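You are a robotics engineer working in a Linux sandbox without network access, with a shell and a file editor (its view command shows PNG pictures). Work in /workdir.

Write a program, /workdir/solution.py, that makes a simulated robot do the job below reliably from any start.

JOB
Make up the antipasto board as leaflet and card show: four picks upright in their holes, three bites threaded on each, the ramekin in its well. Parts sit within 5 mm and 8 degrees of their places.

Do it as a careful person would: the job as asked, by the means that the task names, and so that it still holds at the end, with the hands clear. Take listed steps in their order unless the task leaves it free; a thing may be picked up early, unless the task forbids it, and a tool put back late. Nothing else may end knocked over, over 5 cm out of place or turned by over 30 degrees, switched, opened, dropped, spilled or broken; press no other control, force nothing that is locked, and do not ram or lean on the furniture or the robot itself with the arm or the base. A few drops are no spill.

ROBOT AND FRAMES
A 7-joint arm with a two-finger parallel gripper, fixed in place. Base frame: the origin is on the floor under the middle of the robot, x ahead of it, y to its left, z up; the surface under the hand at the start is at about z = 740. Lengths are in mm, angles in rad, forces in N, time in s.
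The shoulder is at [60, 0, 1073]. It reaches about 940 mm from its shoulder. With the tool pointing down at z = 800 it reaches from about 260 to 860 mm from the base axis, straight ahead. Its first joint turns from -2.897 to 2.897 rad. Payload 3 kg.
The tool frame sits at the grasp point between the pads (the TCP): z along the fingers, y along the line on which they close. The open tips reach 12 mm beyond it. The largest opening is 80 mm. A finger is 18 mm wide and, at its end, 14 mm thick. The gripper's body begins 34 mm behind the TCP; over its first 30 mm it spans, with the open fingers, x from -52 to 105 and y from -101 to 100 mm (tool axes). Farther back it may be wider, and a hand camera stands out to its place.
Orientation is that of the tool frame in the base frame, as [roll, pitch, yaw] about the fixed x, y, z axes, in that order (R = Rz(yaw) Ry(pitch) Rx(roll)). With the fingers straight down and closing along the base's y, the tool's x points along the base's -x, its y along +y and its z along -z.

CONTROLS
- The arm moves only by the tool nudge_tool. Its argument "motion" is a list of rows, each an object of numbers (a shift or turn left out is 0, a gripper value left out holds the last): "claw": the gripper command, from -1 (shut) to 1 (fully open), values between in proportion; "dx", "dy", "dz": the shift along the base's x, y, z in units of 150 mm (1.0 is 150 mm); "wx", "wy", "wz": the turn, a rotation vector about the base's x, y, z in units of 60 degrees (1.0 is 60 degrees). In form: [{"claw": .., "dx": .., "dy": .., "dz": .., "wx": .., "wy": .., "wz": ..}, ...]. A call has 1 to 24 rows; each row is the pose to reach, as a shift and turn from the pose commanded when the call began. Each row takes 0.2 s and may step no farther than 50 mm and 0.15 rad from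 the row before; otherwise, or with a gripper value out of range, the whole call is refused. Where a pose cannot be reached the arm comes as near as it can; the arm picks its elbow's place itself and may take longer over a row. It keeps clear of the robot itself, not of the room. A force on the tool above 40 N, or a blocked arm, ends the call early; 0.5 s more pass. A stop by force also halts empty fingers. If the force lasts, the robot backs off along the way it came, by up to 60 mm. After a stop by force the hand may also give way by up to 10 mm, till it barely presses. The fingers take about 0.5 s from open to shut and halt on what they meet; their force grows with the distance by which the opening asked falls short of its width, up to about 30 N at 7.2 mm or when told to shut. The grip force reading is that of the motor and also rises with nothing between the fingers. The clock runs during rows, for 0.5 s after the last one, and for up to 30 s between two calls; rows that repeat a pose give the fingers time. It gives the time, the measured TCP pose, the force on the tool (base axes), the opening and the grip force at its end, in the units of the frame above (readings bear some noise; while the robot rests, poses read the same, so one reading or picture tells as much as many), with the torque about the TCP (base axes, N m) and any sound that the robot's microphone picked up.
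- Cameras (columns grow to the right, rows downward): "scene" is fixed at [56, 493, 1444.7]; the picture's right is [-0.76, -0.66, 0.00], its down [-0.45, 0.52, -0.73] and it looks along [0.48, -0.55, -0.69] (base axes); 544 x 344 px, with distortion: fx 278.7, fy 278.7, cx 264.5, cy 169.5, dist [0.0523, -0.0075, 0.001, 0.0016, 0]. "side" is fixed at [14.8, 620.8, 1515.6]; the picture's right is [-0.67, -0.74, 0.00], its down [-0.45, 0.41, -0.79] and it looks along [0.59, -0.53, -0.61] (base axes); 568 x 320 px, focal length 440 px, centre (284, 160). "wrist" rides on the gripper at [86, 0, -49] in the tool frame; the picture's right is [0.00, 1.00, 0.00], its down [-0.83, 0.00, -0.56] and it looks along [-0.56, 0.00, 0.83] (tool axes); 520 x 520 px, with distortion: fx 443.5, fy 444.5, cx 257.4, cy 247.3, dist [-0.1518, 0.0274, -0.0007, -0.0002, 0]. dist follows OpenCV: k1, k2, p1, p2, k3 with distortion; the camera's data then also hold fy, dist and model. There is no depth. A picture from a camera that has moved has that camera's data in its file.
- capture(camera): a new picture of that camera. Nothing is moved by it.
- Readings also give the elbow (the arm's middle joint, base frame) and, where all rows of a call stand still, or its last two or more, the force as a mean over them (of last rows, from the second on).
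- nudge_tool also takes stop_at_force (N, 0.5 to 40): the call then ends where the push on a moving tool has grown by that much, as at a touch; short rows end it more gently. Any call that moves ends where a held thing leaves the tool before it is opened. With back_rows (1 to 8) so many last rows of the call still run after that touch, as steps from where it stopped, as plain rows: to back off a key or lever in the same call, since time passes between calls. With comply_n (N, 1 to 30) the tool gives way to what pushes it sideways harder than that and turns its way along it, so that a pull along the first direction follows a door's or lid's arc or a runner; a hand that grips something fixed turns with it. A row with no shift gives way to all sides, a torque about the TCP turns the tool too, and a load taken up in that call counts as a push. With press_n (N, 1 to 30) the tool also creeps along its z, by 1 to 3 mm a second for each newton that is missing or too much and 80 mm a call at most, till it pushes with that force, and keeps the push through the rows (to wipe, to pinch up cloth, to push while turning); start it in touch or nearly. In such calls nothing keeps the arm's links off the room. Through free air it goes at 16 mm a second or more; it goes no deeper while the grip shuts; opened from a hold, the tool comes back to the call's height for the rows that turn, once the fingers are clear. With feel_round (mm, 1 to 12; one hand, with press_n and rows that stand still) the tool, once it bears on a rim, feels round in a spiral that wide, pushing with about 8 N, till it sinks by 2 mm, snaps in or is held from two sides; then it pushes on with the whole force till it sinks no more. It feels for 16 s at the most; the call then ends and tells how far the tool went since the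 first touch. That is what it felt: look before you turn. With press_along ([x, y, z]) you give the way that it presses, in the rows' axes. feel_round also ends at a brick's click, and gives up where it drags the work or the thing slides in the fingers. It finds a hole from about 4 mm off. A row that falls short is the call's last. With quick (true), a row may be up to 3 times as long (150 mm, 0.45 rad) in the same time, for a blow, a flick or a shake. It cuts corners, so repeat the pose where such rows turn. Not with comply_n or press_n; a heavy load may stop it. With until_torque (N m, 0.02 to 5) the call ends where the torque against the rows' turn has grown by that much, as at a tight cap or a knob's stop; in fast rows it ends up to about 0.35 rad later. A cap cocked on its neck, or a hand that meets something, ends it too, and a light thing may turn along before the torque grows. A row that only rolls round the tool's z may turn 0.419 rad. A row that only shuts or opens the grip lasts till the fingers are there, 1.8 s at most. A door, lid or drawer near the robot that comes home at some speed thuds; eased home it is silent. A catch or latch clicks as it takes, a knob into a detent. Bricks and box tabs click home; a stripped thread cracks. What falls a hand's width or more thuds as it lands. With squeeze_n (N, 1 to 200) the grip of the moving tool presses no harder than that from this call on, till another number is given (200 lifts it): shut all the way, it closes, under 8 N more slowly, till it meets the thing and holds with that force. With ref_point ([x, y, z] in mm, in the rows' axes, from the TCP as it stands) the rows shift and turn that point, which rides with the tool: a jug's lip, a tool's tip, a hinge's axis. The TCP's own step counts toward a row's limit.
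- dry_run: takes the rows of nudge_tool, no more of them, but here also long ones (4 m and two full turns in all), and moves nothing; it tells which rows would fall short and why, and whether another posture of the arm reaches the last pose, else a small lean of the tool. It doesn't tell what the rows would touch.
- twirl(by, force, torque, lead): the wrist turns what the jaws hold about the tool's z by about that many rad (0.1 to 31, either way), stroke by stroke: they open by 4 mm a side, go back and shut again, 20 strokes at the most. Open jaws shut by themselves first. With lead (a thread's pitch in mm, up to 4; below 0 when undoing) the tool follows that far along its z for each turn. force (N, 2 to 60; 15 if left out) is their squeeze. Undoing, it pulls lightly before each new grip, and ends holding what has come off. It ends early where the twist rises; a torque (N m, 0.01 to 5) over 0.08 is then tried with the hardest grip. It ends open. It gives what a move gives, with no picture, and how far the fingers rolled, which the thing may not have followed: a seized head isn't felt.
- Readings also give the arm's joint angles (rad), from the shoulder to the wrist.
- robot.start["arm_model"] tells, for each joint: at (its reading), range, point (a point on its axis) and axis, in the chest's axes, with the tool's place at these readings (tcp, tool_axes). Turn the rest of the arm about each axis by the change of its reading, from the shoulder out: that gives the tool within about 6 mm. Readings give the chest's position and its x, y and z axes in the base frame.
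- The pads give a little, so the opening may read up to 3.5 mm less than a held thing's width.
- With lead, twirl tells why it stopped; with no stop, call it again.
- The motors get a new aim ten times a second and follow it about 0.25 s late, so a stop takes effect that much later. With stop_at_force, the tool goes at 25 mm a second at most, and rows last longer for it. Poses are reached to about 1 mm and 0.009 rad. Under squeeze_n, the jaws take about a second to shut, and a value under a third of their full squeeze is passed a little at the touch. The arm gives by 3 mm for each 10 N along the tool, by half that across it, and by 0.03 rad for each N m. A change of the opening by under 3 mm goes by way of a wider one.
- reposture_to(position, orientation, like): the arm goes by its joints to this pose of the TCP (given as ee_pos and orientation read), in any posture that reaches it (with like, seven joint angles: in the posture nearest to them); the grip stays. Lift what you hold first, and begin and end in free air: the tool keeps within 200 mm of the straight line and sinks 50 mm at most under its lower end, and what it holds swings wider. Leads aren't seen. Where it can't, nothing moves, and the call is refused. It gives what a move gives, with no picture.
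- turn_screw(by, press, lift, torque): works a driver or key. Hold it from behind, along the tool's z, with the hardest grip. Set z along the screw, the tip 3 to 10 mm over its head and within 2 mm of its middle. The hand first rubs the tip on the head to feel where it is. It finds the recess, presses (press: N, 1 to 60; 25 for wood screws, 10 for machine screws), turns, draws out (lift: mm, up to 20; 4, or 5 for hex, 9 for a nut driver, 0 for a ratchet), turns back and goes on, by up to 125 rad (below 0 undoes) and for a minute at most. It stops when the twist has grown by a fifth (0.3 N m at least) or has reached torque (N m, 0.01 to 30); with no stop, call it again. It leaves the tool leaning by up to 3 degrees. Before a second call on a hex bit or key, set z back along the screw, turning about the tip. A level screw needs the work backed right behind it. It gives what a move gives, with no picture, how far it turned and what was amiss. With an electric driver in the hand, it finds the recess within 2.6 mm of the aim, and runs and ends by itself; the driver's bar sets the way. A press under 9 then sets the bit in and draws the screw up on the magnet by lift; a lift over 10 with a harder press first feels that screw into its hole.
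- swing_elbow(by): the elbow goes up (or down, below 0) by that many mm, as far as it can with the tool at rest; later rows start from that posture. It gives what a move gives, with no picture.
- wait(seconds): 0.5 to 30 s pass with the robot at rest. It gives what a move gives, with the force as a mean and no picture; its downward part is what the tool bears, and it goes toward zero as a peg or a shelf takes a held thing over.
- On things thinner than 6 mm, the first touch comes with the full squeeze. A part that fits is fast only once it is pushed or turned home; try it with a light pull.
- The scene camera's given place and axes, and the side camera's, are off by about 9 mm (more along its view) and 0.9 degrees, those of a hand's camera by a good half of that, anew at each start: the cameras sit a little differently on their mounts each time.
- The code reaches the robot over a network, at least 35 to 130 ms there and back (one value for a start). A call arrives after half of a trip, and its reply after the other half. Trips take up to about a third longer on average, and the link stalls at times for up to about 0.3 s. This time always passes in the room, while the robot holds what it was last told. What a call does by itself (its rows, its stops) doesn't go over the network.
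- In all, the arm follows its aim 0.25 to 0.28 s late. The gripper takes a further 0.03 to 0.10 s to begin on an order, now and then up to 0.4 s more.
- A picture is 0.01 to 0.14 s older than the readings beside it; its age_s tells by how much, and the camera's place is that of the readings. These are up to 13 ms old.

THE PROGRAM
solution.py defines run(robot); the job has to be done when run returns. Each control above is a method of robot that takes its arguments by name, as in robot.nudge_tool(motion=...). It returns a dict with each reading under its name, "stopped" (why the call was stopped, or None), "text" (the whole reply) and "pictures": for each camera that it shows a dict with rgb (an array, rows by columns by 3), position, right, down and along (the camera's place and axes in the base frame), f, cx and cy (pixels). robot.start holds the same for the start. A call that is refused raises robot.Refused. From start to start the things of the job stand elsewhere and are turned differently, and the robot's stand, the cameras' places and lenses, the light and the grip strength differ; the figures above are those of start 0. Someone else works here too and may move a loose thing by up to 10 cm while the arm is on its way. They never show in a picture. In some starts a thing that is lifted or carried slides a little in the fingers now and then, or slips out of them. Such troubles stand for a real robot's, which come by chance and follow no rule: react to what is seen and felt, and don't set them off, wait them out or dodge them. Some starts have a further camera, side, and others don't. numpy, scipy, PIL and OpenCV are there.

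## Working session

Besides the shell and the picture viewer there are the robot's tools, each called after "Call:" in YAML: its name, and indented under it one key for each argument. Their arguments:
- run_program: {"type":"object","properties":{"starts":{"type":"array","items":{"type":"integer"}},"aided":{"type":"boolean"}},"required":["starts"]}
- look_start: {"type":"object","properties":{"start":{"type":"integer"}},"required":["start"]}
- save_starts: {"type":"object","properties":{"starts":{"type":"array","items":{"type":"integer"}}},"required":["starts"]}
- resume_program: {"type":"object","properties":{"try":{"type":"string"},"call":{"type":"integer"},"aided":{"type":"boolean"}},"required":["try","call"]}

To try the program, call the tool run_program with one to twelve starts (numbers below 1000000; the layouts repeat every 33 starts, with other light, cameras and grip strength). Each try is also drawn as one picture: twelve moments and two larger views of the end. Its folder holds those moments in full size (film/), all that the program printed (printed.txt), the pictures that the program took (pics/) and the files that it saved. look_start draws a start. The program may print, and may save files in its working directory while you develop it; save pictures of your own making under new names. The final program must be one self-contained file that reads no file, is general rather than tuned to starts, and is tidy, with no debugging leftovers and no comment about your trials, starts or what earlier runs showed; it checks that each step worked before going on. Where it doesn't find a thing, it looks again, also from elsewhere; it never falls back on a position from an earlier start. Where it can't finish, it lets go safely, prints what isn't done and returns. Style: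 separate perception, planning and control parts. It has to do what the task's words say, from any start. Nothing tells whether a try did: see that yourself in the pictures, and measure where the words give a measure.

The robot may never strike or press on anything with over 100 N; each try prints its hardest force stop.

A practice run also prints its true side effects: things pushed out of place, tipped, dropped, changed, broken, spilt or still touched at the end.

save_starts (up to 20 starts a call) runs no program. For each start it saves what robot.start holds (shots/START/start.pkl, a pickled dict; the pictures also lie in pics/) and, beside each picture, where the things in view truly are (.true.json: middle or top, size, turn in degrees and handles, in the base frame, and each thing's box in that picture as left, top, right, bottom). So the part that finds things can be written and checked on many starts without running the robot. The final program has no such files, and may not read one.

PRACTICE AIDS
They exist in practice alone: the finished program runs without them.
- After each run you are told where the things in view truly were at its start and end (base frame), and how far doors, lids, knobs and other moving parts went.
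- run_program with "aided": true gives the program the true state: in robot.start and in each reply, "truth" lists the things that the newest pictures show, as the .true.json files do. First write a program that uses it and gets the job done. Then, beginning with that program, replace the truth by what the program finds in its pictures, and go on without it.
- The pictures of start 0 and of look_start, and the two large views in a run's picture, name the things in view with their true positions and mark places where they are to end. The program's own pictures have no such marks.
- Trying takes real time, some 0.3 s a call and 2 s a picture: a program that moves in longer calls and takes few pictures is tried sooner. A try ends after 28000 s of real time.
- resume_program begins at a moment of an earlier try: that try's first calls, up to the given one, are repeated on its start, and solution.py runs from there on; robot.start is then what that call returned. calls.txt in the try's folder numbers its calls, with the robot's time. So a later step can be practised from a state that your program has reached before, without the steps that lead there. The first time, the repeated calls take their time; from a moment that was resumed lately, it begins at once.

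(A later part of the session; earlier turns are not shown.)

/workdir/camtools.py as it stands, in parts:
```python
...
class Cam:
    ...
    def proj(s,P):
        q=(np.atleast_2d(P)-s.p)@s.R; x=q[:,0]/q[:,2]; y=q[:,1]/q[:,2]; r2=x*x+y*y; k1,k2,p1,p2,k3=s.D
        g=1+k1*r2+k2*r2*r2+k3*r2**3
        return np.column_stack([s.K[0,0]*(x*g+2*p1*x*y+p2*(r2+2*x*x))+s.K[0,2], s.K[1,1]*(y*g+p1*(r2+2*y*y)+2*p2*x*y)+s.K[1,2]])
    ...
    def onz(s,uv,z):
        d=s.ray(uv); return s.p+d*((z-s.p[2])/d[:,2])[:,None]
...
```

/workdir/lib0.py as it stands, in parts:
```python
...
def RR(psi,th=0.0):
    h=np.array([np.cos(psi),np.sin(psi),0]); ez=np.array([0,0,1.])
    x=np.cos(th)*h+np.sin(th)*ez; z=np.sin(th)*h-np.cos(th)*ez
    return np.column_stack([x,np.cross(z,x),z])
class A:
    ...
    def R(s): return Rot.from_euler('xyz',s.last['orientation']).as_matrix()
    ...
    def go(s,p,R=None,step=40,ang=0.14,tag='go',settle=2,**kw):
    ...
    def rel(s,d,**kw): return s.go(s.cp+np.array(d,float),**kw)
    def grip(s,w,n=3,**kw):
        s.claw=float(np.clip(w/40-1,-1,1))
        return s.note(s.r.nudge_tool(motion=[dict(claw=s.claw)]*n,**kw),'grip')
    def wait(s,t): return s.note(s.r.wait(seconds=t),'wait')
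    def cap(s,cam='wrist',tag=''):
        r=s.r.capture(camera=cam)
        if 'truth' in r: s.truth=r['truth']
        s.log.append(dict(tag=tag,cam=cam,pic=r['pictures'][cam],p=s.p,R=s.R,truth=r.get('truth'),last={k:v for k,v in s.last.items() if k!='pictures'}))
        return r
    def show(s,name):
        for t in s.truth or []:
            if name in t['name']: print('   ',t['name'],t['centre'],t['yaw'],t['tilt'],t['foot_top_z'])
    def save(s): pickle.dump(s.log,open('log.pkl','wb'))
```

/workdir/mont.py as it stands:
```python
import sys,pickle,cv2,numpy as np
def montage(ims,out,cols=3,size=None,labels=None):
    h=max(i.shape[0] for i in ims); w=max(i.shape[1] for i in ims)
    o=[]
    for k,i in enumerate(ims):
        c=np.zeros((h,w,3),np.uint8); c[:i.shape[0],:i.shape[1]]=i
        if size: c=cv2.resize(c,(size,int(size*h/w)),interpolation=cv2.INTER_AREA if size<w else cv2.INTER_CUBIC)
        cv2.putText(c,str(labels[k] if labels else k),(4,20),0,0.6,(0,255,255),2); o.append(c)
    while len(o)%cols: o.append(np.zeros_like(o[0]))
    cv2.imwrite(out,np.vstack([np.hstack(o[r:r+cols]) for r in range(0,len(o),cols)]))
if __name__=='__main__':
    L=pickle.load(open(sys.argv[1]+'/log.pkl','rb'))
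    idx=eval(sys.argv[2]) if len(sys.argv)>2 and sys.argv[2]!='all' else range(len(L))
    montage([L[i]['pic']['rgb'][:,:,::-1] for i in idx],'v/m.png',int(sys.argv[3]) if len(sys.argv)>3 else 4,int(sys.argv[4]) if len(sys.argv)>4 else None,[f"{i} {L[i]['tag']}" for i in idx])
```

```bash
cd /workdir; cut -c1-200 runs/005_start14/printed.txt | head -34; python3 - <<'E'
import pickle,numpy as np
np.set_printoptions(precision=2,suppress=True,linewidth=200)
L=pickle.load(open('runs/005_start14/log.pkl','rb'))
for l in L:
    p=l['pic'];R=l['R']; print(l['tag'],p['position']-l['p']-R@[86,0,-49.3], R.T@(p['position']-l['p']), R.T@p['along']*100, R.T@p['right']*100, l['last']['joint angles'])
E
python3 mont.py runs/005_start14 all 5 380
```

```text
go t 2.5 [424.8, 117.5, 1070.2] err [-0.2  0.5 -0.1] [-0.002  0.    -0.   ] F [0.2, 0.2, -0.3] [0.01, -0.02, 0.01] op 80.0 0.1 None q7 0.258
wait t 3.6 [424.8, 117.1, 1070.2] err [-0.2  0.1 -0.1] [ 0.001 -0.    -0.   ] F [-0.3, -0.2, -0.4] [0.0, 0.01, 0.02] op 80.0 0.2 None q7 0.257
wait t 4.7 [424.8, 117.1, 1070.1] err [-0.2  0.1 -0.2] [ 0.001 -0.    -0.   ] F [0.4, -0.2, -0.5] [0.01, 0.01, 0.01] op 80.0 0.1 None q7 0.257
wait t 6.3 [424.8, 117.1, 1070.1] err [-0.2  0.1 -0.2] [ 0.001 -0.    -0.   ] F [0.4, 0.4, 0.0] [0.0, -0.02, 0.01] op 80.0 0.0 None q7 0.257
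go t 8.0 [519.3, 116.2, 929.9] err [-1.2 -0.8  0.1] [-0.     0.003  0.001] F [-0.4, 0.8, 0.3] [-0.02, -0.04, 0.01] op 80.0 0.0 None q7 0.248
wait t 9.1 [519.3, 116.4, 929.9] err [-1.2 -0.6  0.1] [-0.    -0.     0.001] F [0.3, -0.5, -0.4] [0.03, -0.01, 0.01] op 80.0 0.1 None q7 0.248
wait t 10.1 [519.3, 116.4, 929.8] err [-1.2 -0.6  0. ] [-0.    -0.     0.001] F [0.5, -0.5, -0.9] [0.02, -0.03, 0.0] op 80.0 0.0 None q7 0.248
wait t 11.7 [519.3, 116.4, 929.8] err [-1.2 -0.6  0. ] [-0.    -0.     0.001] F [-0.3, -0.6, 0.0] [0.0, 0.01, 0.03] op 80.0 0.2 None q7 0.248
go t 14.8 [575.0, 215.6, 995.6] err [ 0.  -0.9 -0.3] [-0.003  0.004 -0.002] F [-0.6, 0.7, -0.3] [-0.01, 0.0, 0.01] op 80.0 0.0 None q7 1.986
wait t 15.9 [574.8, 215.5, 995.7] err [-0.2 -1.  -0.2] [-0.003  0.004  0.003] F [-0.5, -0.5, 0.2] [-0.02, 0.0, -0.01] op 80.0 0.0 None q7 1.981
wait t 17.0 [574.8, 215.5, 995.7] err [-0.2 -1.  -0.2] [-0.003  0.004  0.003] F [0.0, 0.0, 0.1] [-0.01, 0.0, -0.02] op 80.0 0.1 None q7 1.981
wait t 18.6 [574.8, 215.5, 995.7] err [-0.2 -1.  -0.2] [-0.004  0.004  0.001] F [0.0, 0.3, 0.7] [0.0, -0.03, -0.01] op 80.0 0.1 None q7 1.981
go t 21.9 [598.4, 137.9, 1012.8] err [-4.2 12.4 -2.5] [-0.032  0.025  0.174] F [0.8, 0.0, -0.9] [0.0, 0.03, -0.03] op 80.0 0.1 None q7 2.072
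wait t 23.0 [598.5, 137.8, 1012.3] err [-4.1 12.3 -3. ] [-0.032  0.027  0.174] F [-0.2, 0.7, 0.6] [0.01, 0.0, 0.01] op 80.0 0.0 None q7 2.072
wait t 24.0 [598.4, 137.5, 1012.2] err [-4.2 12.  -3.1] [-0.032  0.027  0.174] F [-0.2, 0.2, -0.6] [-0.04, -0.01, -0.01] op 80.0 0.0 None q7 2.072
wait t 25.6 [598.4, 137.5, 1012.2] err [-4.2 12.  -3.1] [-0.032  0.027  0.174] F [-1.0, 0.5, 0.2] [0.01, -0.03, 0.03] op 80.0 0.1 None q7 2.072
go t 26.9 [528.9, 116.2, 1010.7] err [-3.7 12.3 -2.3] [-0.085  0.007  0.161] F [-0.1, 0.2, 0.2] [-0.03, 0.01, 0.03] op 80.0 0.0 None q7 1.913
wait t 28.0 [528.9, 116.3, 1010.7] err [-3.7 12.4 -2.3] [-0.088  0.011  0.161] F [-0.3, -0.2, 0.5] [-0.01, -0.02, -0.02] op 80.0 0.1 None q7 1.915
wait t 29.1 [528.9, 116.3, 1010.7] err [-3.7 12.4 -2.3] [-0.088  0.011  0.161] F [-0.6, -0.3, 0.5] [0.01, -0.01, 0.0] op 80.0 0.0 None q7 1.915
wait t 30.7 [528.9, 116.3, 1010.7] err [-3.7 12.4 -2.3] [-0.088  0.011  0.161] F [-0.4, -1.2, -0.7] [0.01, -0.02, 0.02] op 80.0 0.0 None q7 1.915
go t 32.1 [529.7, 115.4, 881.6] err [-3.3 11.4 -1.4] [-0.087  0.009  0.163] F [-0.4, 0.0, -0.3] [0.02, 0.04, 0.0] op 80.0 0.0 None q7 1.778
wait t 33.2 [529.7, 115.5, 881.9] err [-3.3 11.5 -1.1] [-0.088  0.011  0.161] F [0.6, 0.1, -0.4] [-0.02, -0.03, 0.02] op 80.0 0.0 None q7 1.778
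wait t 34.3 [529.7, 115.4, 881.9] err [-3.3 11.4 -1.1] [-0.088  0.011  0.161] F [0.4, 0.6, 0.1] [0.03, 0.03, 0.01] op 80.0 0.0 None q7 1.778
wait t 35.9 [529.7, 115.4, 881.9] err [-3.3 11.4 -1.1] [-0.088  0.011  0.161] F [0.0, 0.0, 0.5] [-0.01, -0.01, -0.02] op 80.0 0.1 None q7 1.778
go t 38.6 [571.4, 109.7, 1013.7] err [-3.6 12.8 -2.5] [-0.035 -0.061  0.169] F [-0.4, 0.2, -0.3] [-0.01, 0.0, 0.0] op 80.0 0.0 None q7 0.682
wait t 39.7 [571.4, 109.7, 1013.5] err [-3.6 12.8 -2.7] [-0.033 -0.061  0.165] F [-0.2, 0.3, 0.2] [0.03, 0.0, 0.02] op 80.0 0.0 None q7 0.686
wait t 40.8 [571.4, 109.7, 1013.5] err [-3.6 12.8 -2.7] [-0.033 -0.061  0.165] F [0.2, 0.3, -0.7] [0.02, 0.02, 0.01] op 80.0 0.1 None q7 0.686
wait t 42.4 [571.4, 109.7, 1013.5] err [-3.6 12.8 -2.7] [-0.033 -0.061  0.165] F [0.1, 0.3, -0.1] [0.02, -0.03, -0.02] op 80.0 0.1 None q7 0.686
go t 45.5 [592.3, 129.4, 1013.2] err [-2.8 12.4 -3. ] [ 0.063 -0.038  0.167] F [-0.8, 0.8, -0.1] [0.05, 0.0, 0.02] op 80.0 0.2 None q7 -0.611
wait t 46.6 [592.2, 129.4, 1013.1] err [-2.9 12.4 -3.1] [ 0.061 -0.039  0.162] F [-0.1, 0.0, -0.7] [0.0, -0.02, 0.03] op 80.0 0.1 None q7 -0.607
wait t 47.7 [592.2, 129.4, 1013.1] err [-2.9 12.4 -3.1] [ 0.061 -0.039  0.162] F [0.8, -0.2, 0.7] [-0.02, -0.01, 0.0] op 80.0 0.0 None q7 -0.607
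wait t 49.2 [592.2, 129.4, 1013.1] err [-2.9 12.4 -3.1] [ 0.061 -0.039  0.162] F [0.3, 0.3, -0.6] [-0.01, -0.01, 0.0] op 80.0 0.0 None q7 -0.607
go t 52.3 [571.5, 149.0, 1013.4] err [-3.5 11.9 -2.8] [0.035 0.059 0.17 ] F [0.3, 0.0, -0.1] [-0.01, 0.01, 0.02] op 80.0 0.1 None q7 -1.934
wait t 53.4 [571.7, 149.1, 1013.4] err [-3.3 12.  -2.8] [0.034 0.058 0.167] F [-0.3, -0.4, 0.1] [0.0, 0.03, 0.0] op 80.0 0.0 None q7 -1.93
3.1 0 [ 0.5   0.09 -0.1 ] [ 85.5    0.09 -49.2 ] [-56.21  -0.03  82.7 ] [ -0.13 100.    -0.05] [0.185, -0.51, 0.117, 2.578, 0.065, 1.072, 0.257]
3.1 0 [0.3  0.13 0.1 ] [ 85.7    0.13 -49.4 ] [-56.21  -0.01  82.72] [ -0.28 100.    -0.18] [0.138, 0.005, 0.11, 2.473, -0.002, 0.663, 0.248]
1.6 0 [0.03 0.3  0.14] [ 86.3    0.03 -49.45] [-55.98  -0.03  82.87] [ -0.07 100.     0.  ] [0.26, 0.119, 0.14, 2.126, -0.023, 0.904, 1.981]
0.3 0.3 [ 0.58  0.67 -0.15] [ 86.75  -0.34 -48.95] [-56.16  -0.27  82.75] [ -0.31 100.     0.13] [1.627, 1.473, -1.827, 2.206, 1.56, 1.573, 2.072]
0.3 0.6 [ 0.69  0.22 -0.15] [ 86.53   0.1  -48.79] [-56.19  -0.23  82.71] [ -0.2  100.     0.13] [1.963, 1.421, -1.826, 2.611, 1.765, 1.281, 1.915]
0.3 0.6 [0.69 0.32 0.15] [ 86.73   0.04 -49.03] [-56.19  -0.2   82.72] [ -0.18 100.     0.1 ] [1.915, 1.374, -1.463, 2.613, 2.101, 1.096, 1.778]
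1.6 0.5 [ 0.42  0.43 -0.42] [ 86.12   0.46 -48.74] [-56.19   0.02  82.71] [-0.23 99.99 -0.18] [1.445, 1.19, -1.785, 2.161, 1.471, 1.857, 0.686]
3.1 0.5 [0.21 0.12 0.21] [ 85.89   0.09 -49.59] [-56.22   0.15  82.7 ] [ -0.01 100.    -0.18] [1.255, 1.143, -1.587, 1.644, 0.939, 1.97, -0.607]
-1.6 0.5 [ 0.5  -0.01  0.07] [ 86.13  -0.48 -49.35] [-56.42  -0.05  82.57] [ -0.26 100.    -0.12] [1.754, 1.114, -1.63, 2.061, 0.681, 1.274, -1.93]
-1.6 0.0 [0.34 0.47 0.09] [ 85.59  -0.42 -49.36] [-56.32  -0.07  82.63] [-0.23 99.99 -0.07] [1.567, 0.766, -1.656, 2.246, 0.906, 1.154, -2.325]
-1.6 0.5 [0.49 0.07 0.11] [ 86.07  -0.49 -49.42] [-56.31  -0.02  82.65] [ -0.11 100.    -0.05] [1.679, 1.23, -1.299, 1.923, 0.831, 1.161, -1.714]
 [0.49 0.07 0.11] [ 86.07  -0.49 -49.42] [-56.31  -0.02  82.65] [ -0.11 100.    -0.05] [1.679, 1.23, -1.299, 1.923, 0.831, 1.161, -1.714]
 [0.49 0.07 0.11] [ 86.07  -0.49 -49.42] [-56.31  -0.02  82.65] [ -0.11 100.    -0.05] [1.679, 1.23, -1.299, 1.923, 0.831, 1.161, -1.714]
 [0.49 0.07 0.11] [ 86.07  -0.49 -49.42] [-56.31  -0.02  82.65] [ -0.11 100.    -0.05] [1.679, 1.23, -1.299, 1.923, 0.831, 1.161, -1.714]
```

View /workdir/v/m.png

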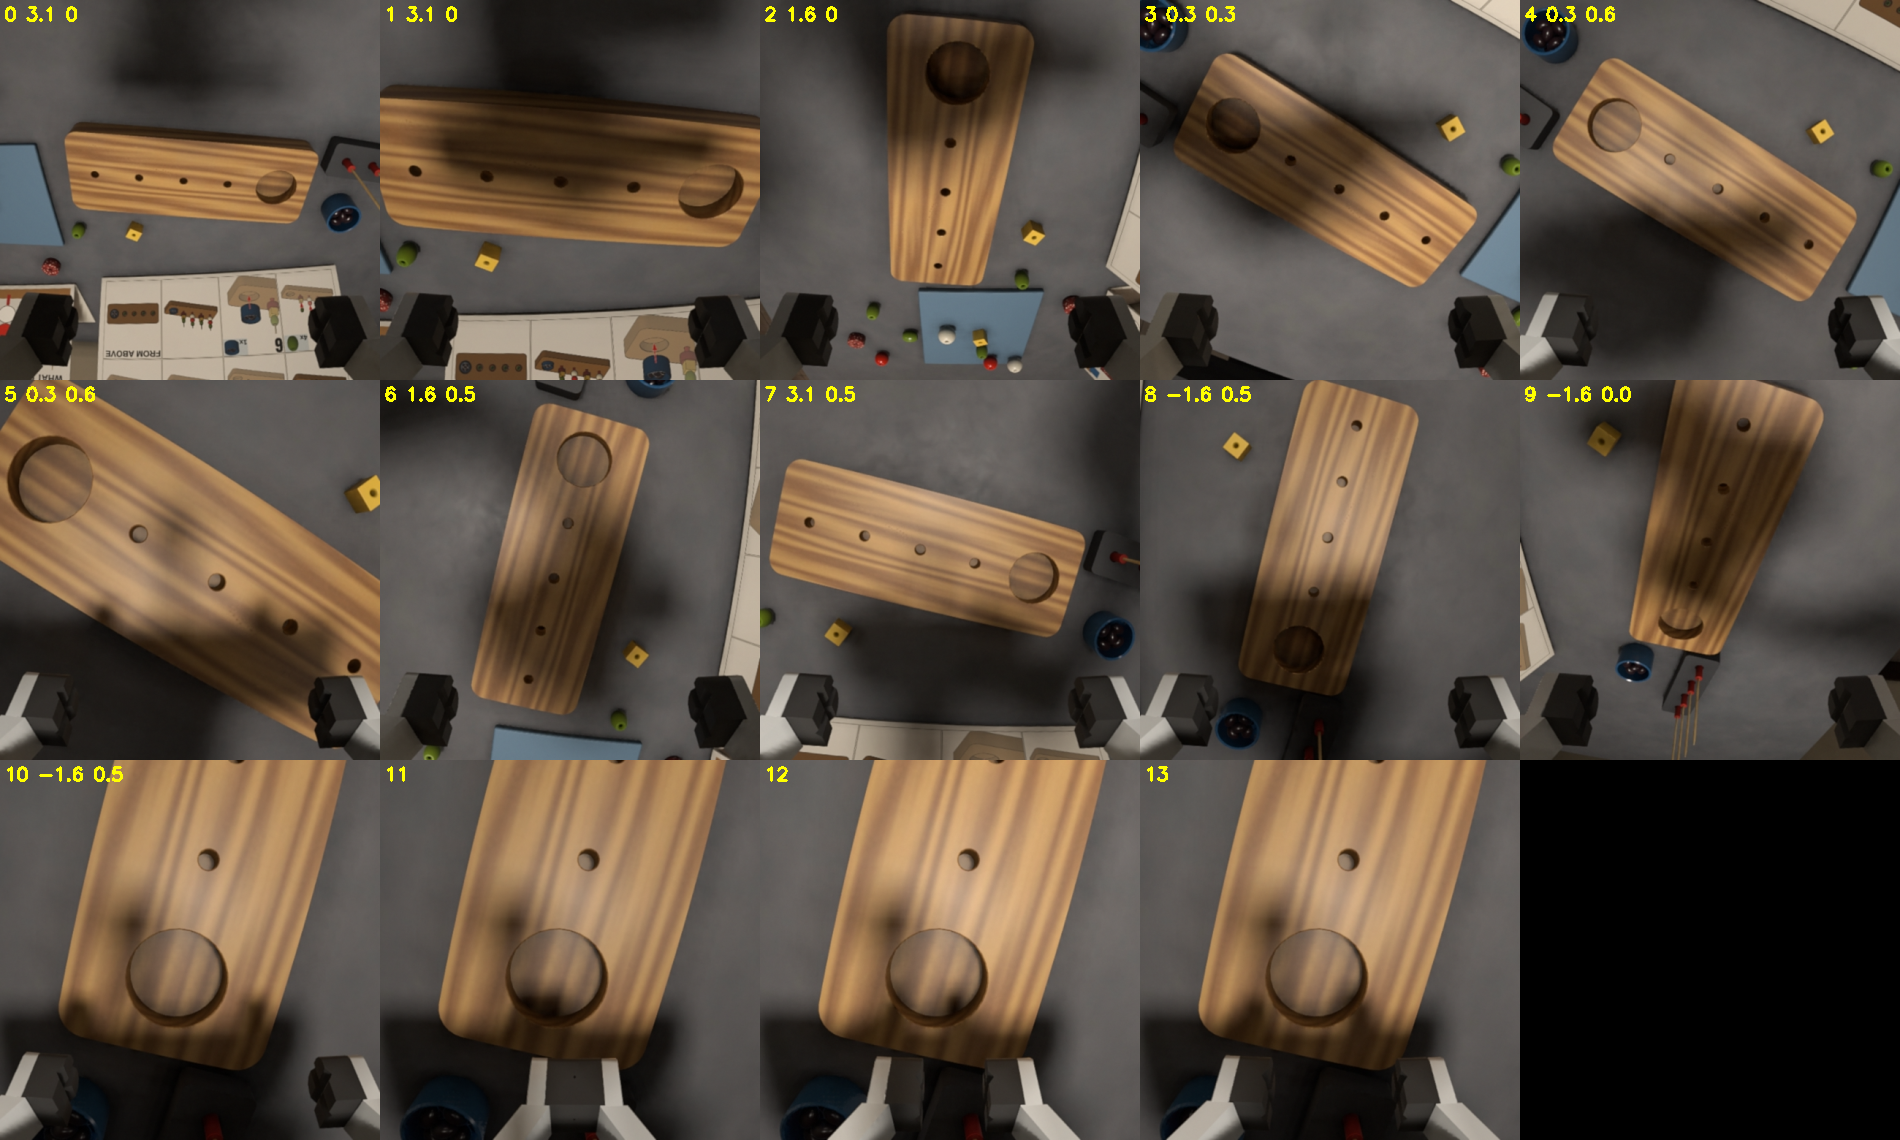

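```bash
cd /workdir; cat >> camtools.py <<'E'
MOUNT_P=np.array([86,0,-49.3]); _a=np.array([-.5625,0,.8268]); _a/=np.linalg.norm(_a)
MOUNT_R=np.column_stack([[0,1,0],np.cross(_a,[0,1,0]),_a])
def wcam(l,corr=np.zeros(6),src='ee'):
    c=Cam(l['pic'])
    if src=='ee': c.p=l['p']+l['R']@MOUNT_P; c.R=l['R']@MOUNT_R
    c.p=c.p+c.R@corr[:3]; c.R=c.R@Rot.from_rotvec(corr[3:6]).as_matrix()
    return c
from scipy.ndimage import map_coordinates, gaussian_filter
def rim(c,cen,z,r,search,it=3):
    g=np.log(gaussian_filter(c.rgb.astype(float).sum(2),0.7)+20)
    a=np.linspace(0,2*np.pi,48,endpoint=False); u=np.column_stack([np.cos(a),np.sin(a)])
    def samp(P):
        uv=c.proj(np.column_stack([P.reshape(-1,2),np.full(P.size//2,z)])); return map_coordinates(g,uv.T[::-1],order=1,mode='nearest').reshape(P.shape[:-1])
    s=np.arange(-search,search+.01,0.5); C=np.stack(np.meshgrid(s,s),-1).reshape(-1,2)+cen[:2]
    sc=np.clip(samp(C[:,None]+u*(r+.8))-samp(C[:,None]+u*(r-.8)),-.1,.25).mean(1); cen=C[sc.argmax()]
    for _ in range(it):
        rr=np.arange(r-1.2,r+1.21,.1); v=np.exp(samp(cen+u[:,None]*rr[None,:,None])); d=np.diff(v,axis=1); w=np.clip(d,0,None)**3
        re=(w*(rr[1:]+rr[:-1])/2).sum(1)/(w.sum(1)+1e-9); ww=np.sqrt(d.max(1).clip(0)); 
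        A=np.column_stack([u,np.ones(48)]); x=np.linalg.lstsq(A*ww[:,None],re*ww,rcond=None)[0]
        ww=ww/(1+((A@x-re)/.2)**2); x=np.linalg.lstsq(A*ww[:,None],re*ww,rcond=None)[0]
        cen=cen+x[:2]
    return np.r_[cen,z],x[2],sc.max()
E
python3 - <<'E'
import pickle,cv2,numpy as np
from camtools import *
from scipy.optimize import least_squares
np.set_printoptions(precision=2,suppress=True,linewidth=200)
L=pickle.load(open('runs/005_start14/log.pkl','rb'))[:11]
a=np.radians(86); e=np.array([np.cos(a),np.sin(a),0])
for src in ('ee','cam'):
  H=np.array([[569,117,772]+e*s for s in (-126,-69,-12,45,113)]); rad=[5.3]*4+[27]
  x=np.r_[np.zeros(6),H[:,:2].ravel(),0]
  for search in (14,4,2):
    O=[]
    for i,l in enumerate(L):
        c=wcam(l,x[:6],src)
        for h in range(5):
            uv=c.proj(H[h])[0]
            if uv.min()<30 or uv.max()>490 or (uv[1]>400 and abs(uv[0]-260)>120) or (h==4 and i in(9,)): continue
            P,r,sc=rim(c,H[h],772,rad[h],search); O.append((i,h,c.proj(P)[0],r,sc))
    def res(x):
        r=[]
        for i,h,uv,_,_ in O: r+=list(wcam(L[i],x[:6],src).onz([uv],772+x[16])[0,:2]-x[6+2*h:8+2*h])
        return np.r_[r,x[:3]/50,x[3:6]/0.1]
    o=least_squares(res,x,loss='soft_l1',f_scale=.3); x=o.x; H[:,:2]=x[6:16].reshape(5,2)
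  print(src,x[:3],np.degrees(x[3:6]),x[16],res(x).std(),MOUNT_P+MOUNT_R@x[:3]); print(np.sqrt(np.diag(np.linalg.inv(o.jac.T@o.jac)))*.3)
  print(H[:,:2].tolist(),np.linalg.norm(np.diff(H,axis=0),axis=1),(H-[569,117,772])@e,(H-[569,117,772])@np.cross([0,0,1],e))
  r=res(x)[:-6].reshape(-1,2)
  for i in range(len(L)): m=[k for k,o in enumerate(O) if o[0]==i]; print(i,r[m].mean(0),r[m].std(0),np.array([O[k][3] for k in m]),np.array([O[k][4] for k in m]))
  np.save(f'cal14_{src}.npy',x)
E
```

```text
ee [-1.48 -5.32 -5.7 ] [ 0.09 -0.22 -0.6 ] -0.5011154423037361 0.28043019598483376 [ 93.61  -1.48 -51.02]
[0.3  0.27 0.71 0.   0.   0.   0.42 0.32 0.26 0.21 0.14 0.13 0.15 0.13 0.28 0.23 0.24]
[[559.597849178648, -8.31517719263889], [564.0680283899474, 49.612468770589565], [568.5218290855805, 107.56311866822614], [572.9830636691754, 165.3060258777416], [578.2588769792945, 230.96772482135518]] [58.1  58.12 57.91 65.87] [-125.67  -67.57   -9.45   48.47  114.34] [ 0.64  0.22 -0.18 -0.6  -1.29]
0 [-0.3   0.16] [0.16 0.06] [ 5.21  5.19  5.15  5.26 27.32] [0.25 0.25 0.25 0.25 0.21]
1 [0.   0.33] [0.21 0.05] [ 5.27  5.22  5.33  5.31 27.38] [0.25 0.25 0.25 0.25 0.2 ]
2 [-0.25 -0.39] [0.17 0.28] [ 5.18  5.19  5.26  5.43 27.42] [0.25 0.25 0.25 0.25 0.25]
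3 [-0.04 -0.28] [0.18 0.09] [ 5.21  5.28  5.44  5.57 27.37] [0.25 0.25 0.25 0.25 0.24]
4 [ 0.02 -0.09] [0.12 0.11] [ 5.33  5.51  5.77  5.89 27.63] [0.25 0.25 0.23 0.2  0.2 ]
5 [ 0.12 -0.12] [0.1  0.12] [ 5.34  5.47  5.71  5.81 27.63] [0.25 0.25 0.24 0.23 0.21]
6 [-0.37  0.13] [0.13 0.16] [ 5.34  5.5   5.62  5.84 27.66] [0.25 0.25 0.25 0.22 0.2 ]
7 [0.03 0.14] [0.1  0.22] [ 5.42  5.57  5.85  5.75 27.53] [0.25 0.24 0.21 0.22 0.21]
8 [0.52 0.05] [0.16 0.17] [ 5.56  5.69  5.8   5.57 27.19] [0.25 0.25 0.22 0.25 0.23]
9 [ 0.49 -0.07] [0.26 0.02] [5.61 5.34 5.16 5.05] [0.25 0.25 0.23 0.22]
10 [-0.    0.16] [0.01 0.09] [ 5.82 27.72] [0.25 0.2 ]
cam [-2.22 -5.21 -5.09] [ 0.06 -0.04 -0.52] -0.4234505626776539 0.22650421417049804 [ 93.17  -2.22 -50.58]
[0.29 0.24 0.67 0.   0.   0.   0.36 0.29 0.22 0.19 0.13 0.12 0.14 0.12 0.27 0.24 0.23]
[[559.6790432005564, -7.13524789036119], [564.3159010745042, 50.61673664214007], [568.9404506610972, 108.3596537620468], [573.4986036137885, 166.05134799236305], [578.9495467765402, 231.56771804103755]] [57.94 57.93 57.87 65.74] [-124.48  -66.55   -8.62   49.25  114.98] [ 0.64  0.04 -0.54 -1.07 -1.93]
0 [-0.14  0.01] [0.13 0.12] [ 5.2   5.18  5.14  5.26 27.32] [0.25 0.25 0.25 0.25 0.21]
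1 [ 0.05 -0.12] [0.11 0.13] [ 5.24  5.2   5.32  5.31 27.42] [0.25 0.25 0.25 0.25 0.2 ]
2 [-0.35  0.09] [0.08 0.06] [ 5.17  5.18  5.25  5.41 27.38] [0.25 0.25 0.25 0.25 0.25]
3 [0.   0.12] [0.18 0.05] [ 5.2   5.27  5.42  5.56 27.32] [0.25 0.25 0.25 0.25 0.24]
4 [ 0.07 -0.39] [0.1  0.17] [ 5.33  5.5   5.76  5.88 27.58] [0.25 0.25 0.23 0.2  0.21]
5 [ 0.1 -0.3] [0.07 0.17] [ 5.34  5.46  5.7   5.79 27.56] [0.25 0.25 0.24 0.22 0.22]
6 [ 0.04 -0.1 ] [0.08 0.09] [ 5.33  5.48  5.61  5.83 27.63] [0.25 0.25 0.25 0.23 0.21]
7 [-0.15  0.42] [0.12 0.19] [ 5.4   5.56  5.84  5.74 27.54] [0.25 0.24 0.21 0.22 0.2 ]
8 [0.2  0.11] [0.07 0.12] [ 5.55  5.68  5.8   5.57 27.18] [0.25 0.25 0.23 0.25 0.23]
9 [0.19 0.17] [0.27 0.15] [5.61 5.34 5.16 5.05] [0.25 0.25 0.23 0.22]
10 [-0.01 -0.04] [0.03 0.12] [ 5.8  27.66] [0.25 0.21]
```

View /workdir/runs/005_start14/film.png

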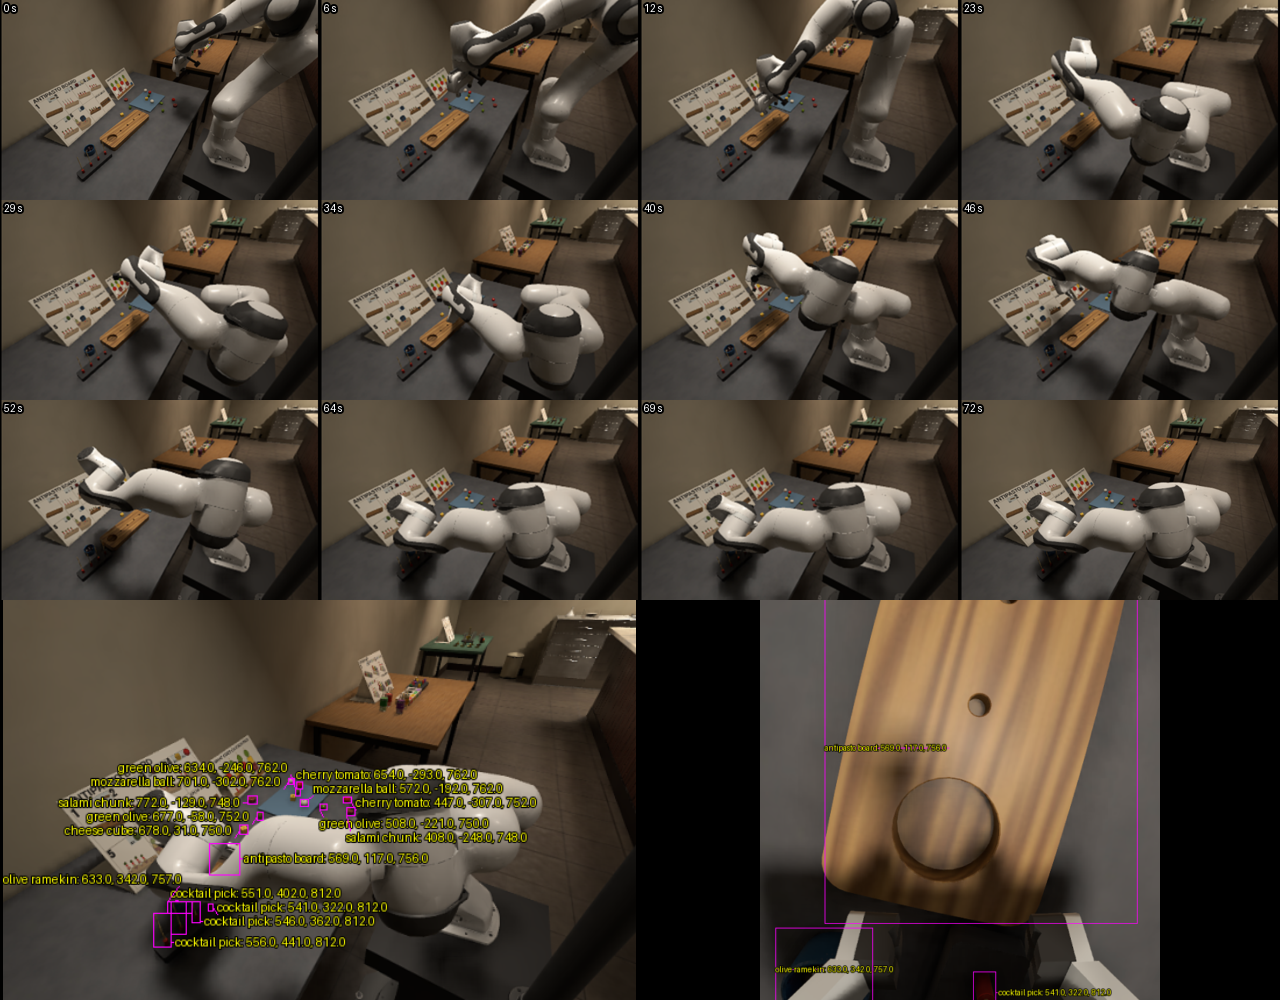

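```bash
cd /workdir; cat > exp3.py <<'E'
def run(robot):
    a=A(robot)
    H=[[559.6,-8.3],[564.07,49.6],[568.5,107.55],[573.0,165.3]]
    def exact(p,R=None):
        a.go(p,R); e=np.array(p)-a.p; a.rel(e,tag='fix')
    a.go([541,322,1000],RR(np.pi)); a.grip(20)
    a.go([541,322,895]); a.cap(tag='above')
    exact([541,322,853]); a.cap(tag='around')
    a.grip(0); a.cap(tag='shut'); a.show('pick')
    a.rel([0,0,30],step=10); a.cap(tag='lift'); a.show('pick')
    a.rel([0,0,110]); a.go(H[3]+[1000]); 
    exact(H[3]+[880]); a.cap(tag='over'); a.show('pick')
    a.rel([0,0,-35],step=3,stop_at_force=3); a.cap(tag='in'); a.show('pick')
    a.grip(20); a.rel([0,0,45]); a.cap(tag='rel'); a.show('pick')
    a.rel([0,0,40]); a.grip(50); a.go([572,-192,930]); exact([572,-192,764]); a.cap(tag='around')
    a.grip(0,squeeze_n=10); a.cap(tag='shut'); a.rel([0,0,170]); a.cap(tag='lift'); a.show('mozz')
    a.go(H[3]+[930]); exact(H[3]+[895]); a.cap(tag='over'); a.show('mozz'); a.show('pick')
    a.rel([0,0,-40],step=3,stop_at_force=3); a.cap(tag='in'); a.show('mozz'); a.show('pick')
    a.grip(45); a.cap(tag='rel'); a.show('mozz'); a.wait(2); a.cap(); a.show('mozz'); a.show('pick')
    a.rel([0,0,60]); a.cap(); a.cap('side')
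    a.save()
E
cat lib0.py exp3.py > solution.py
```

```text
(no output)
```

Call:
run_program:
  starts: [14]
  aided: true

```text
start 14: the program ran to its end; ended at 54 s after 44 calls; force stops 0; side effects: none; picture: runs/006_start14/film.png
truly, at the start (base frame, mm): antipasto board middle [569.0, 117.0, 756.0], turned 86.0 degrees; cocktail pick middle [556.0, 441.0, 812.0], turned -98.0 degrees; cocktail pick middle [551.0, 402.0, 812.0], turned -98.0 degrees; cocktail pick middle [546.0, 362.0, 812.0], turned -98.0 degrees; cocktail pick middle [541.0, 322.0, 812.0], turned -98.0 degrees; olive ramekin middle [633.0, 342.0, 757.0], turned -161.0 degrees; mozzarella ball middle [701.0, -302.0, 762.0], turned 3.0 degrees; cherry tomato middle [447.0, -307.0, 752.0], turned -148.0 degrees; green olive middle [508.0, -221.0, 750.0], turned -88.0 degrees; salami chunk middle [772.0, -129.0, 748.0], turned -159.0 degrees; cheese cube middle [678.0, 31.0, 750.0], turned 151.0 degrees; green olive middle [677.0, -58.0, 752.0], turned -119.0 degrees; mozzarella ball middle [572.0, -192.0, 762.0], turned 88.0 degrees; cherry tomato middle [654.0, -293.0, 762.0], turned -90.0 degrees; green olive middle [634.0, -246.0, 762.0], turned 102.0 degrees; salami chunk middle [408.0, -248.0, 748.0], turned 19.0 degrees
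truly, at the end (base frame, mm): antipasto board middle [569.0, 117.0, 756.0], turned 86.0 degrees; cocktail pick middle [556.0, 441.0, 812.0], turned -98.0 degrees; cocktail pick middle [551.0, 402.0, 812.0], turned -98.0 degrees; cocktail pick middle [546.0, 362.0, 812.0], turned -98.0 degrees; cocktail pick middle [573.0, 166.0, 816.0], turned -110.0 degrees; olive ramekin middle [633.0, 342.0, 757.0], turned -161.0 degrees; mozzarella ball middle [701.0, -302.0, 762.0], turned 3.0 degrees; cherry tomato middle [447.0, -307.0, 752.0], turned -148.0 degrees; green olive middle [508.0, -221.0, 750.0], turned -88.0 degrees; cheese cube middle [678.0, 31.0, 750.0], turned 151.0 degrees; green olive middle [677.0, -58.0, 752.0], turned -119.0 degrees; mozzarella ball middle [572.0, 165.0, 798.0], turned 88.0 degrees; cherry tomato middle [654.0, -293.0, 762.0], turned -90.0 degrees; green olive middle [634.0, -246.0, 762.0], turned 102.0 degrees; salami chunk middle [408.0, -248.0, 748.0], turned 19.0 degrees; cheese cube middle [628.0, -204.0, 760.0], turned -156.0 degrees
.1, 2.1, 0.0] [0.01, -0.01, -0.01] op 27.5 11.4 None q7 -0.452
go t 38.6 [567.9, -191.9, 936.1] err [-1.8  0.4  0.7] [0. 0. 0.] F [0.2, 0.5, 0.2] [0.01, -0.01, 0.0] op 27.5 11.4 None q7 -0.389
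    mozzarella ball [701.0, -302.0, 762.0] 3.0 0 [750.0, 775.0]
    mozzarella ball [568.0, -192.0, 933.0] 88.0 0 [921.0, 946.0]
go t 41.5 [573.1, 165.6, 928.8] err [ 0.1  0.3 -1.2] [0. 0. 0.] F [0.3, 0.5, 0.0] [-0.05, -0.02, 0.02] op 27.5 10.9 None q7 0.335
go t 42.6 [573.0, 165.7, 894.3] err [ 0.   0.4 -0.7] [0. 0. 0.] F [0.3, 0.2, 0.6] [0.0, -0.01, -0.04] op 27.5 11.9 None q7 0.347
fix t 43.8 [573.0, 165.6, 894.4] err [ 0.   0.7 -1.3] [0. 0. 0.] F [0.8, -1.2, -0.6] [-0.01, 0.0, 0.0] op 27.5 11.4 None q7 0.347
    mozzarella ball [701.0, -302.0, 762.0] 3.0 0 [750.0, 775.0]
    mozzarella ball [573.0, 166.0, 892.0] 88.0 0 [879.0, 904.0]
    cocktail pick [556.0, 441.0, 812.0] -98.0 0 [750.0, 875.0]
    cocktail pick [551.0, 402.0, 812.0] -98.0 0 [750.0, 875.0]
    cocktail pick [546.0, 362.0, 812.0] -98.0 0 [750.0, 875.0]
    cocktail pick [573.0, 166.0, 816.0] -109.0 0 [754.0, 879.0]
go t 47.7 [574.3, 165.5, 855.1] err [ 1.3  0.6 -0.6] [0. 0. 0.] F [-0.2, 0.7, 0.7] [-0.01, 0.0, -0.01] op 27.5 11.6 None q7 0.36
    mozzarella ball [701.0, -302.0, 762.0] 3.0 0 [750.0, 775.0]
    mozzarella ball [575.0, 165.0, 852.0] 88.0 0 [840.0, 865.0]
    cocktail pick [556.0, 441.0, 812.0] -98.0 0 [750.0, 875.0]
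    cocktail pick [551.0, 402.0, 812.0] -98.0 0 [750.0, 875.0]
    cocktail pick [546.0, 362.0, 812.0] -98.0 0 [750.0, 875.0]
    cocktail pick [573.0, 166.0, 817.0] -109.0 1 [754.0, 879.0]
grip t 49.2 [574.3, 165.5, 855.2] err [ 1.3  0.6 -0.5] [0. 0. 0.] F [-0.4, 0.3, 0.4] [0.05, 0.01, -0.02] op 44.8 0.0 None q7 0.36
    mozzarella ball [701.0, -302.0, 762.0] 3.0 0 [750.0, 775.0]
    mozzarella ball [572.0, 165.0, 798.0] 88.0 0 [786.0, 811.0]
wait t 51.9 [574.3, 165.5, 855.2] err [ 1.3  0.6 -0.5] [0. 0. 0.] F [0.2, 0.3, -0.1] [0.02, 0.01, 0.02] op 44.8 0.1 None q7 0.36
    mozzarella ball [701.0, -302.0, 762.0] 3.0 0 [750.0, 775.0]
    mozzarella ball [572.0, 165.0, 798.0] 88.0 0 [786.0, 811.0]
    cocktail pick [556.0, 441.0, 812.0] -98.0 0 [750.0, 875.0]
    cocktail pick [551.0, 402.0, 812.0] -98.0 0 [750.0, 875.0]
    cocktail pick [546.0, 362.0, 812.0] -98.0 0 [750.0, 875.0]
    cocktail pick [573.0, 166.0, 816.0] -110.0 0 [754.0, 879.0]
go t 53.4 [573.4, 165.1, 915.6] err [ 0.4  0.2 -0.1] [0. 0. 0.] F [-0.5, -0.3, -0.4] [-0.01, 0.0, 0.03] op 44.8 0.0 None q7 0.339
```

```bash
cd /workdir; cut -c1-170 runs/006_start14/printed.txt | grep -v -e '55[16].0, 4' -e '546.0, 362' | head -30; python3 mont.py runs/006_start14 all 5 380
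```

```text
go t 4.0 [540.1, 323.5, 999.2] err [-0.9  1.5 -0.8] [ 0.001 -0.    -0.   ] F [0.1, 0.4, -0.3] [0.04, -0.01, 0.01] op 80.0 0.0 None q7 0.63
grip t 5.6 [540.2, 323.3, 999.3] err [-0.8  1.3 -0.7] [ 0.001 -0.    -0.   ] F [0.1, -1.1, -0.1] [0.04, 0.02, -0.01] op 19.9 0.2 None q7 0.628
go t 7.2 [541.4, 322.0, 895.3] err [0.4 0.  0.3] [ 0.001 -0.    -0.   ] F [0.1, 0.2, -0.5] [0.02, -0.01, -0.01] op 19.9 0.0 None q7 0.67
go t 8.7 [540.6, 322.1, 853.5] err [-0.4  0.1  0.5] [ 0.001 -0.    -0.   ] F [0.1, -1.0, 0.8] [-0.03, -0.01, 0.01] op 19.9 0.0 None q7 0.691
fix t 9.8 [541.0, 320.9, 852.7] err [-0.4 -1.   0.2] [ 0.001 -0.    -0.   ] F [0.3, -0.5, -0.4] [0.03, -0.01, 0.01] op 19.9 0.1 None q7 0.689
grip t 11.3 [541.1, 320.9, 852.8] err [-0.3 -1.   0.3] [ 0.001 -0.    -0.   ] F [0.6, -0.4, 0.1] [0.02, -0.02, 0.02] op 2.1 38.0 None q7 0.689
    cocktail pick [541.0, 321.0, 813.0] -98.0 0 [750.0, 875.0]
go t 13.0 [541.0, 321.0, 882.4] err [-0.4 -0.9 -0.1] [ 0.001 -0.    -0.   ] F [0.0, 0.4, -1.2] [0.02, 0.01, 0.02] op 2.1 37.6 None q7 0.674
    cocktail pick [541.0, 321.0, 842.0] -99.0 0 [780.0, 905.0]
go t 14.7 [538.8, 323.5, 992.6] err [-2.6  1.6  0.1] [ 0.001 -0.    -0.   ] F [-0.5, -0.5, 0.2] [-0.02, 0.0, -0.01] op 2.0 38.1 None q7 0.632
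go t 16.5 [573.7, 165.0, 1000.7] err [ 0.7 -0.3  0.7] [ 0.001 -0.    -0.   ] F [1.0, -0.1, -0.1] [-0.02, -0.01, -0.02] op 2.0 38.0 None q7 0.318
go t 18.1 [572.9, 164.2, 879.1] err [-0.1 -1.1 -0.9] [ 0.001 -0.    -0.   ] F [-0.8, -0.3, -0.7] [0.04, 0.07, -0.01] op 2.0 38.0 None q7 0.347
fix t 19.3 [572.6, 165.0, 880.7] err [-0.5 -1.4 -0.2] [ 0.001 -0.    -0.   ] F [0.0, -1.0, 0.1] [0.0, 0.01, -0.02] op 2.1 38.4 None q7 0.349
    cocktail pick [572.0, 165.0, 840.0] -108.0 0 [778.0, 903.0]
go t 22.1 [572.9, 165.8, 856.6] err [-0.2 -0.6 10.7] [ 0.001 -0.    -0.   ] F [-1.4, 0.3, 0.7] [-0.02, 0.0, -0.01] op 2.1 37.8 stopped in row 10: the force on the tool ch
time_s: 22.1
ee_pos: [572.9, 165.8, 856.6]
orientation: [3.141, 0.0, -3.142]
wrist_force: [-1.4, 0.3, 0.7]
ft_torque: [-0.02, 0.0, -0.01]
opening: 2.1
gripper_force: 37.8
joint angles: [0.197, 0.325, 0.112, 2.262, -0.066, 0.557, 0.36]
elbow: [234.2, 41.2, 1345.2]
joints allow a turn about the tool's z of: [2.443, -4.712]
chest position: [-0.1, -0.0, 1073.1]
chest axes: [[1.0, 0.0, 0.0], [0.0, 1.0, 0.0], [0.0, 0.0, 1.0]]
stopped in row 10: the force on the tool changed by as much as was asked; the commanded pose now lies on the row's line, as far along as the tool got
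    cocktail pick [573.0, 166.0, 817.0] -109.0 0 [754.0, 879.0]
grip t 23.6 [572.5, 166.6, 856.8] err [-0.4  0.8  0.2] [0. 0. 0.] F [-0.8, 0.7, 0.4] [0.03, 0.03, -0.03] op 20.1 0.1 None q7 0.361
```

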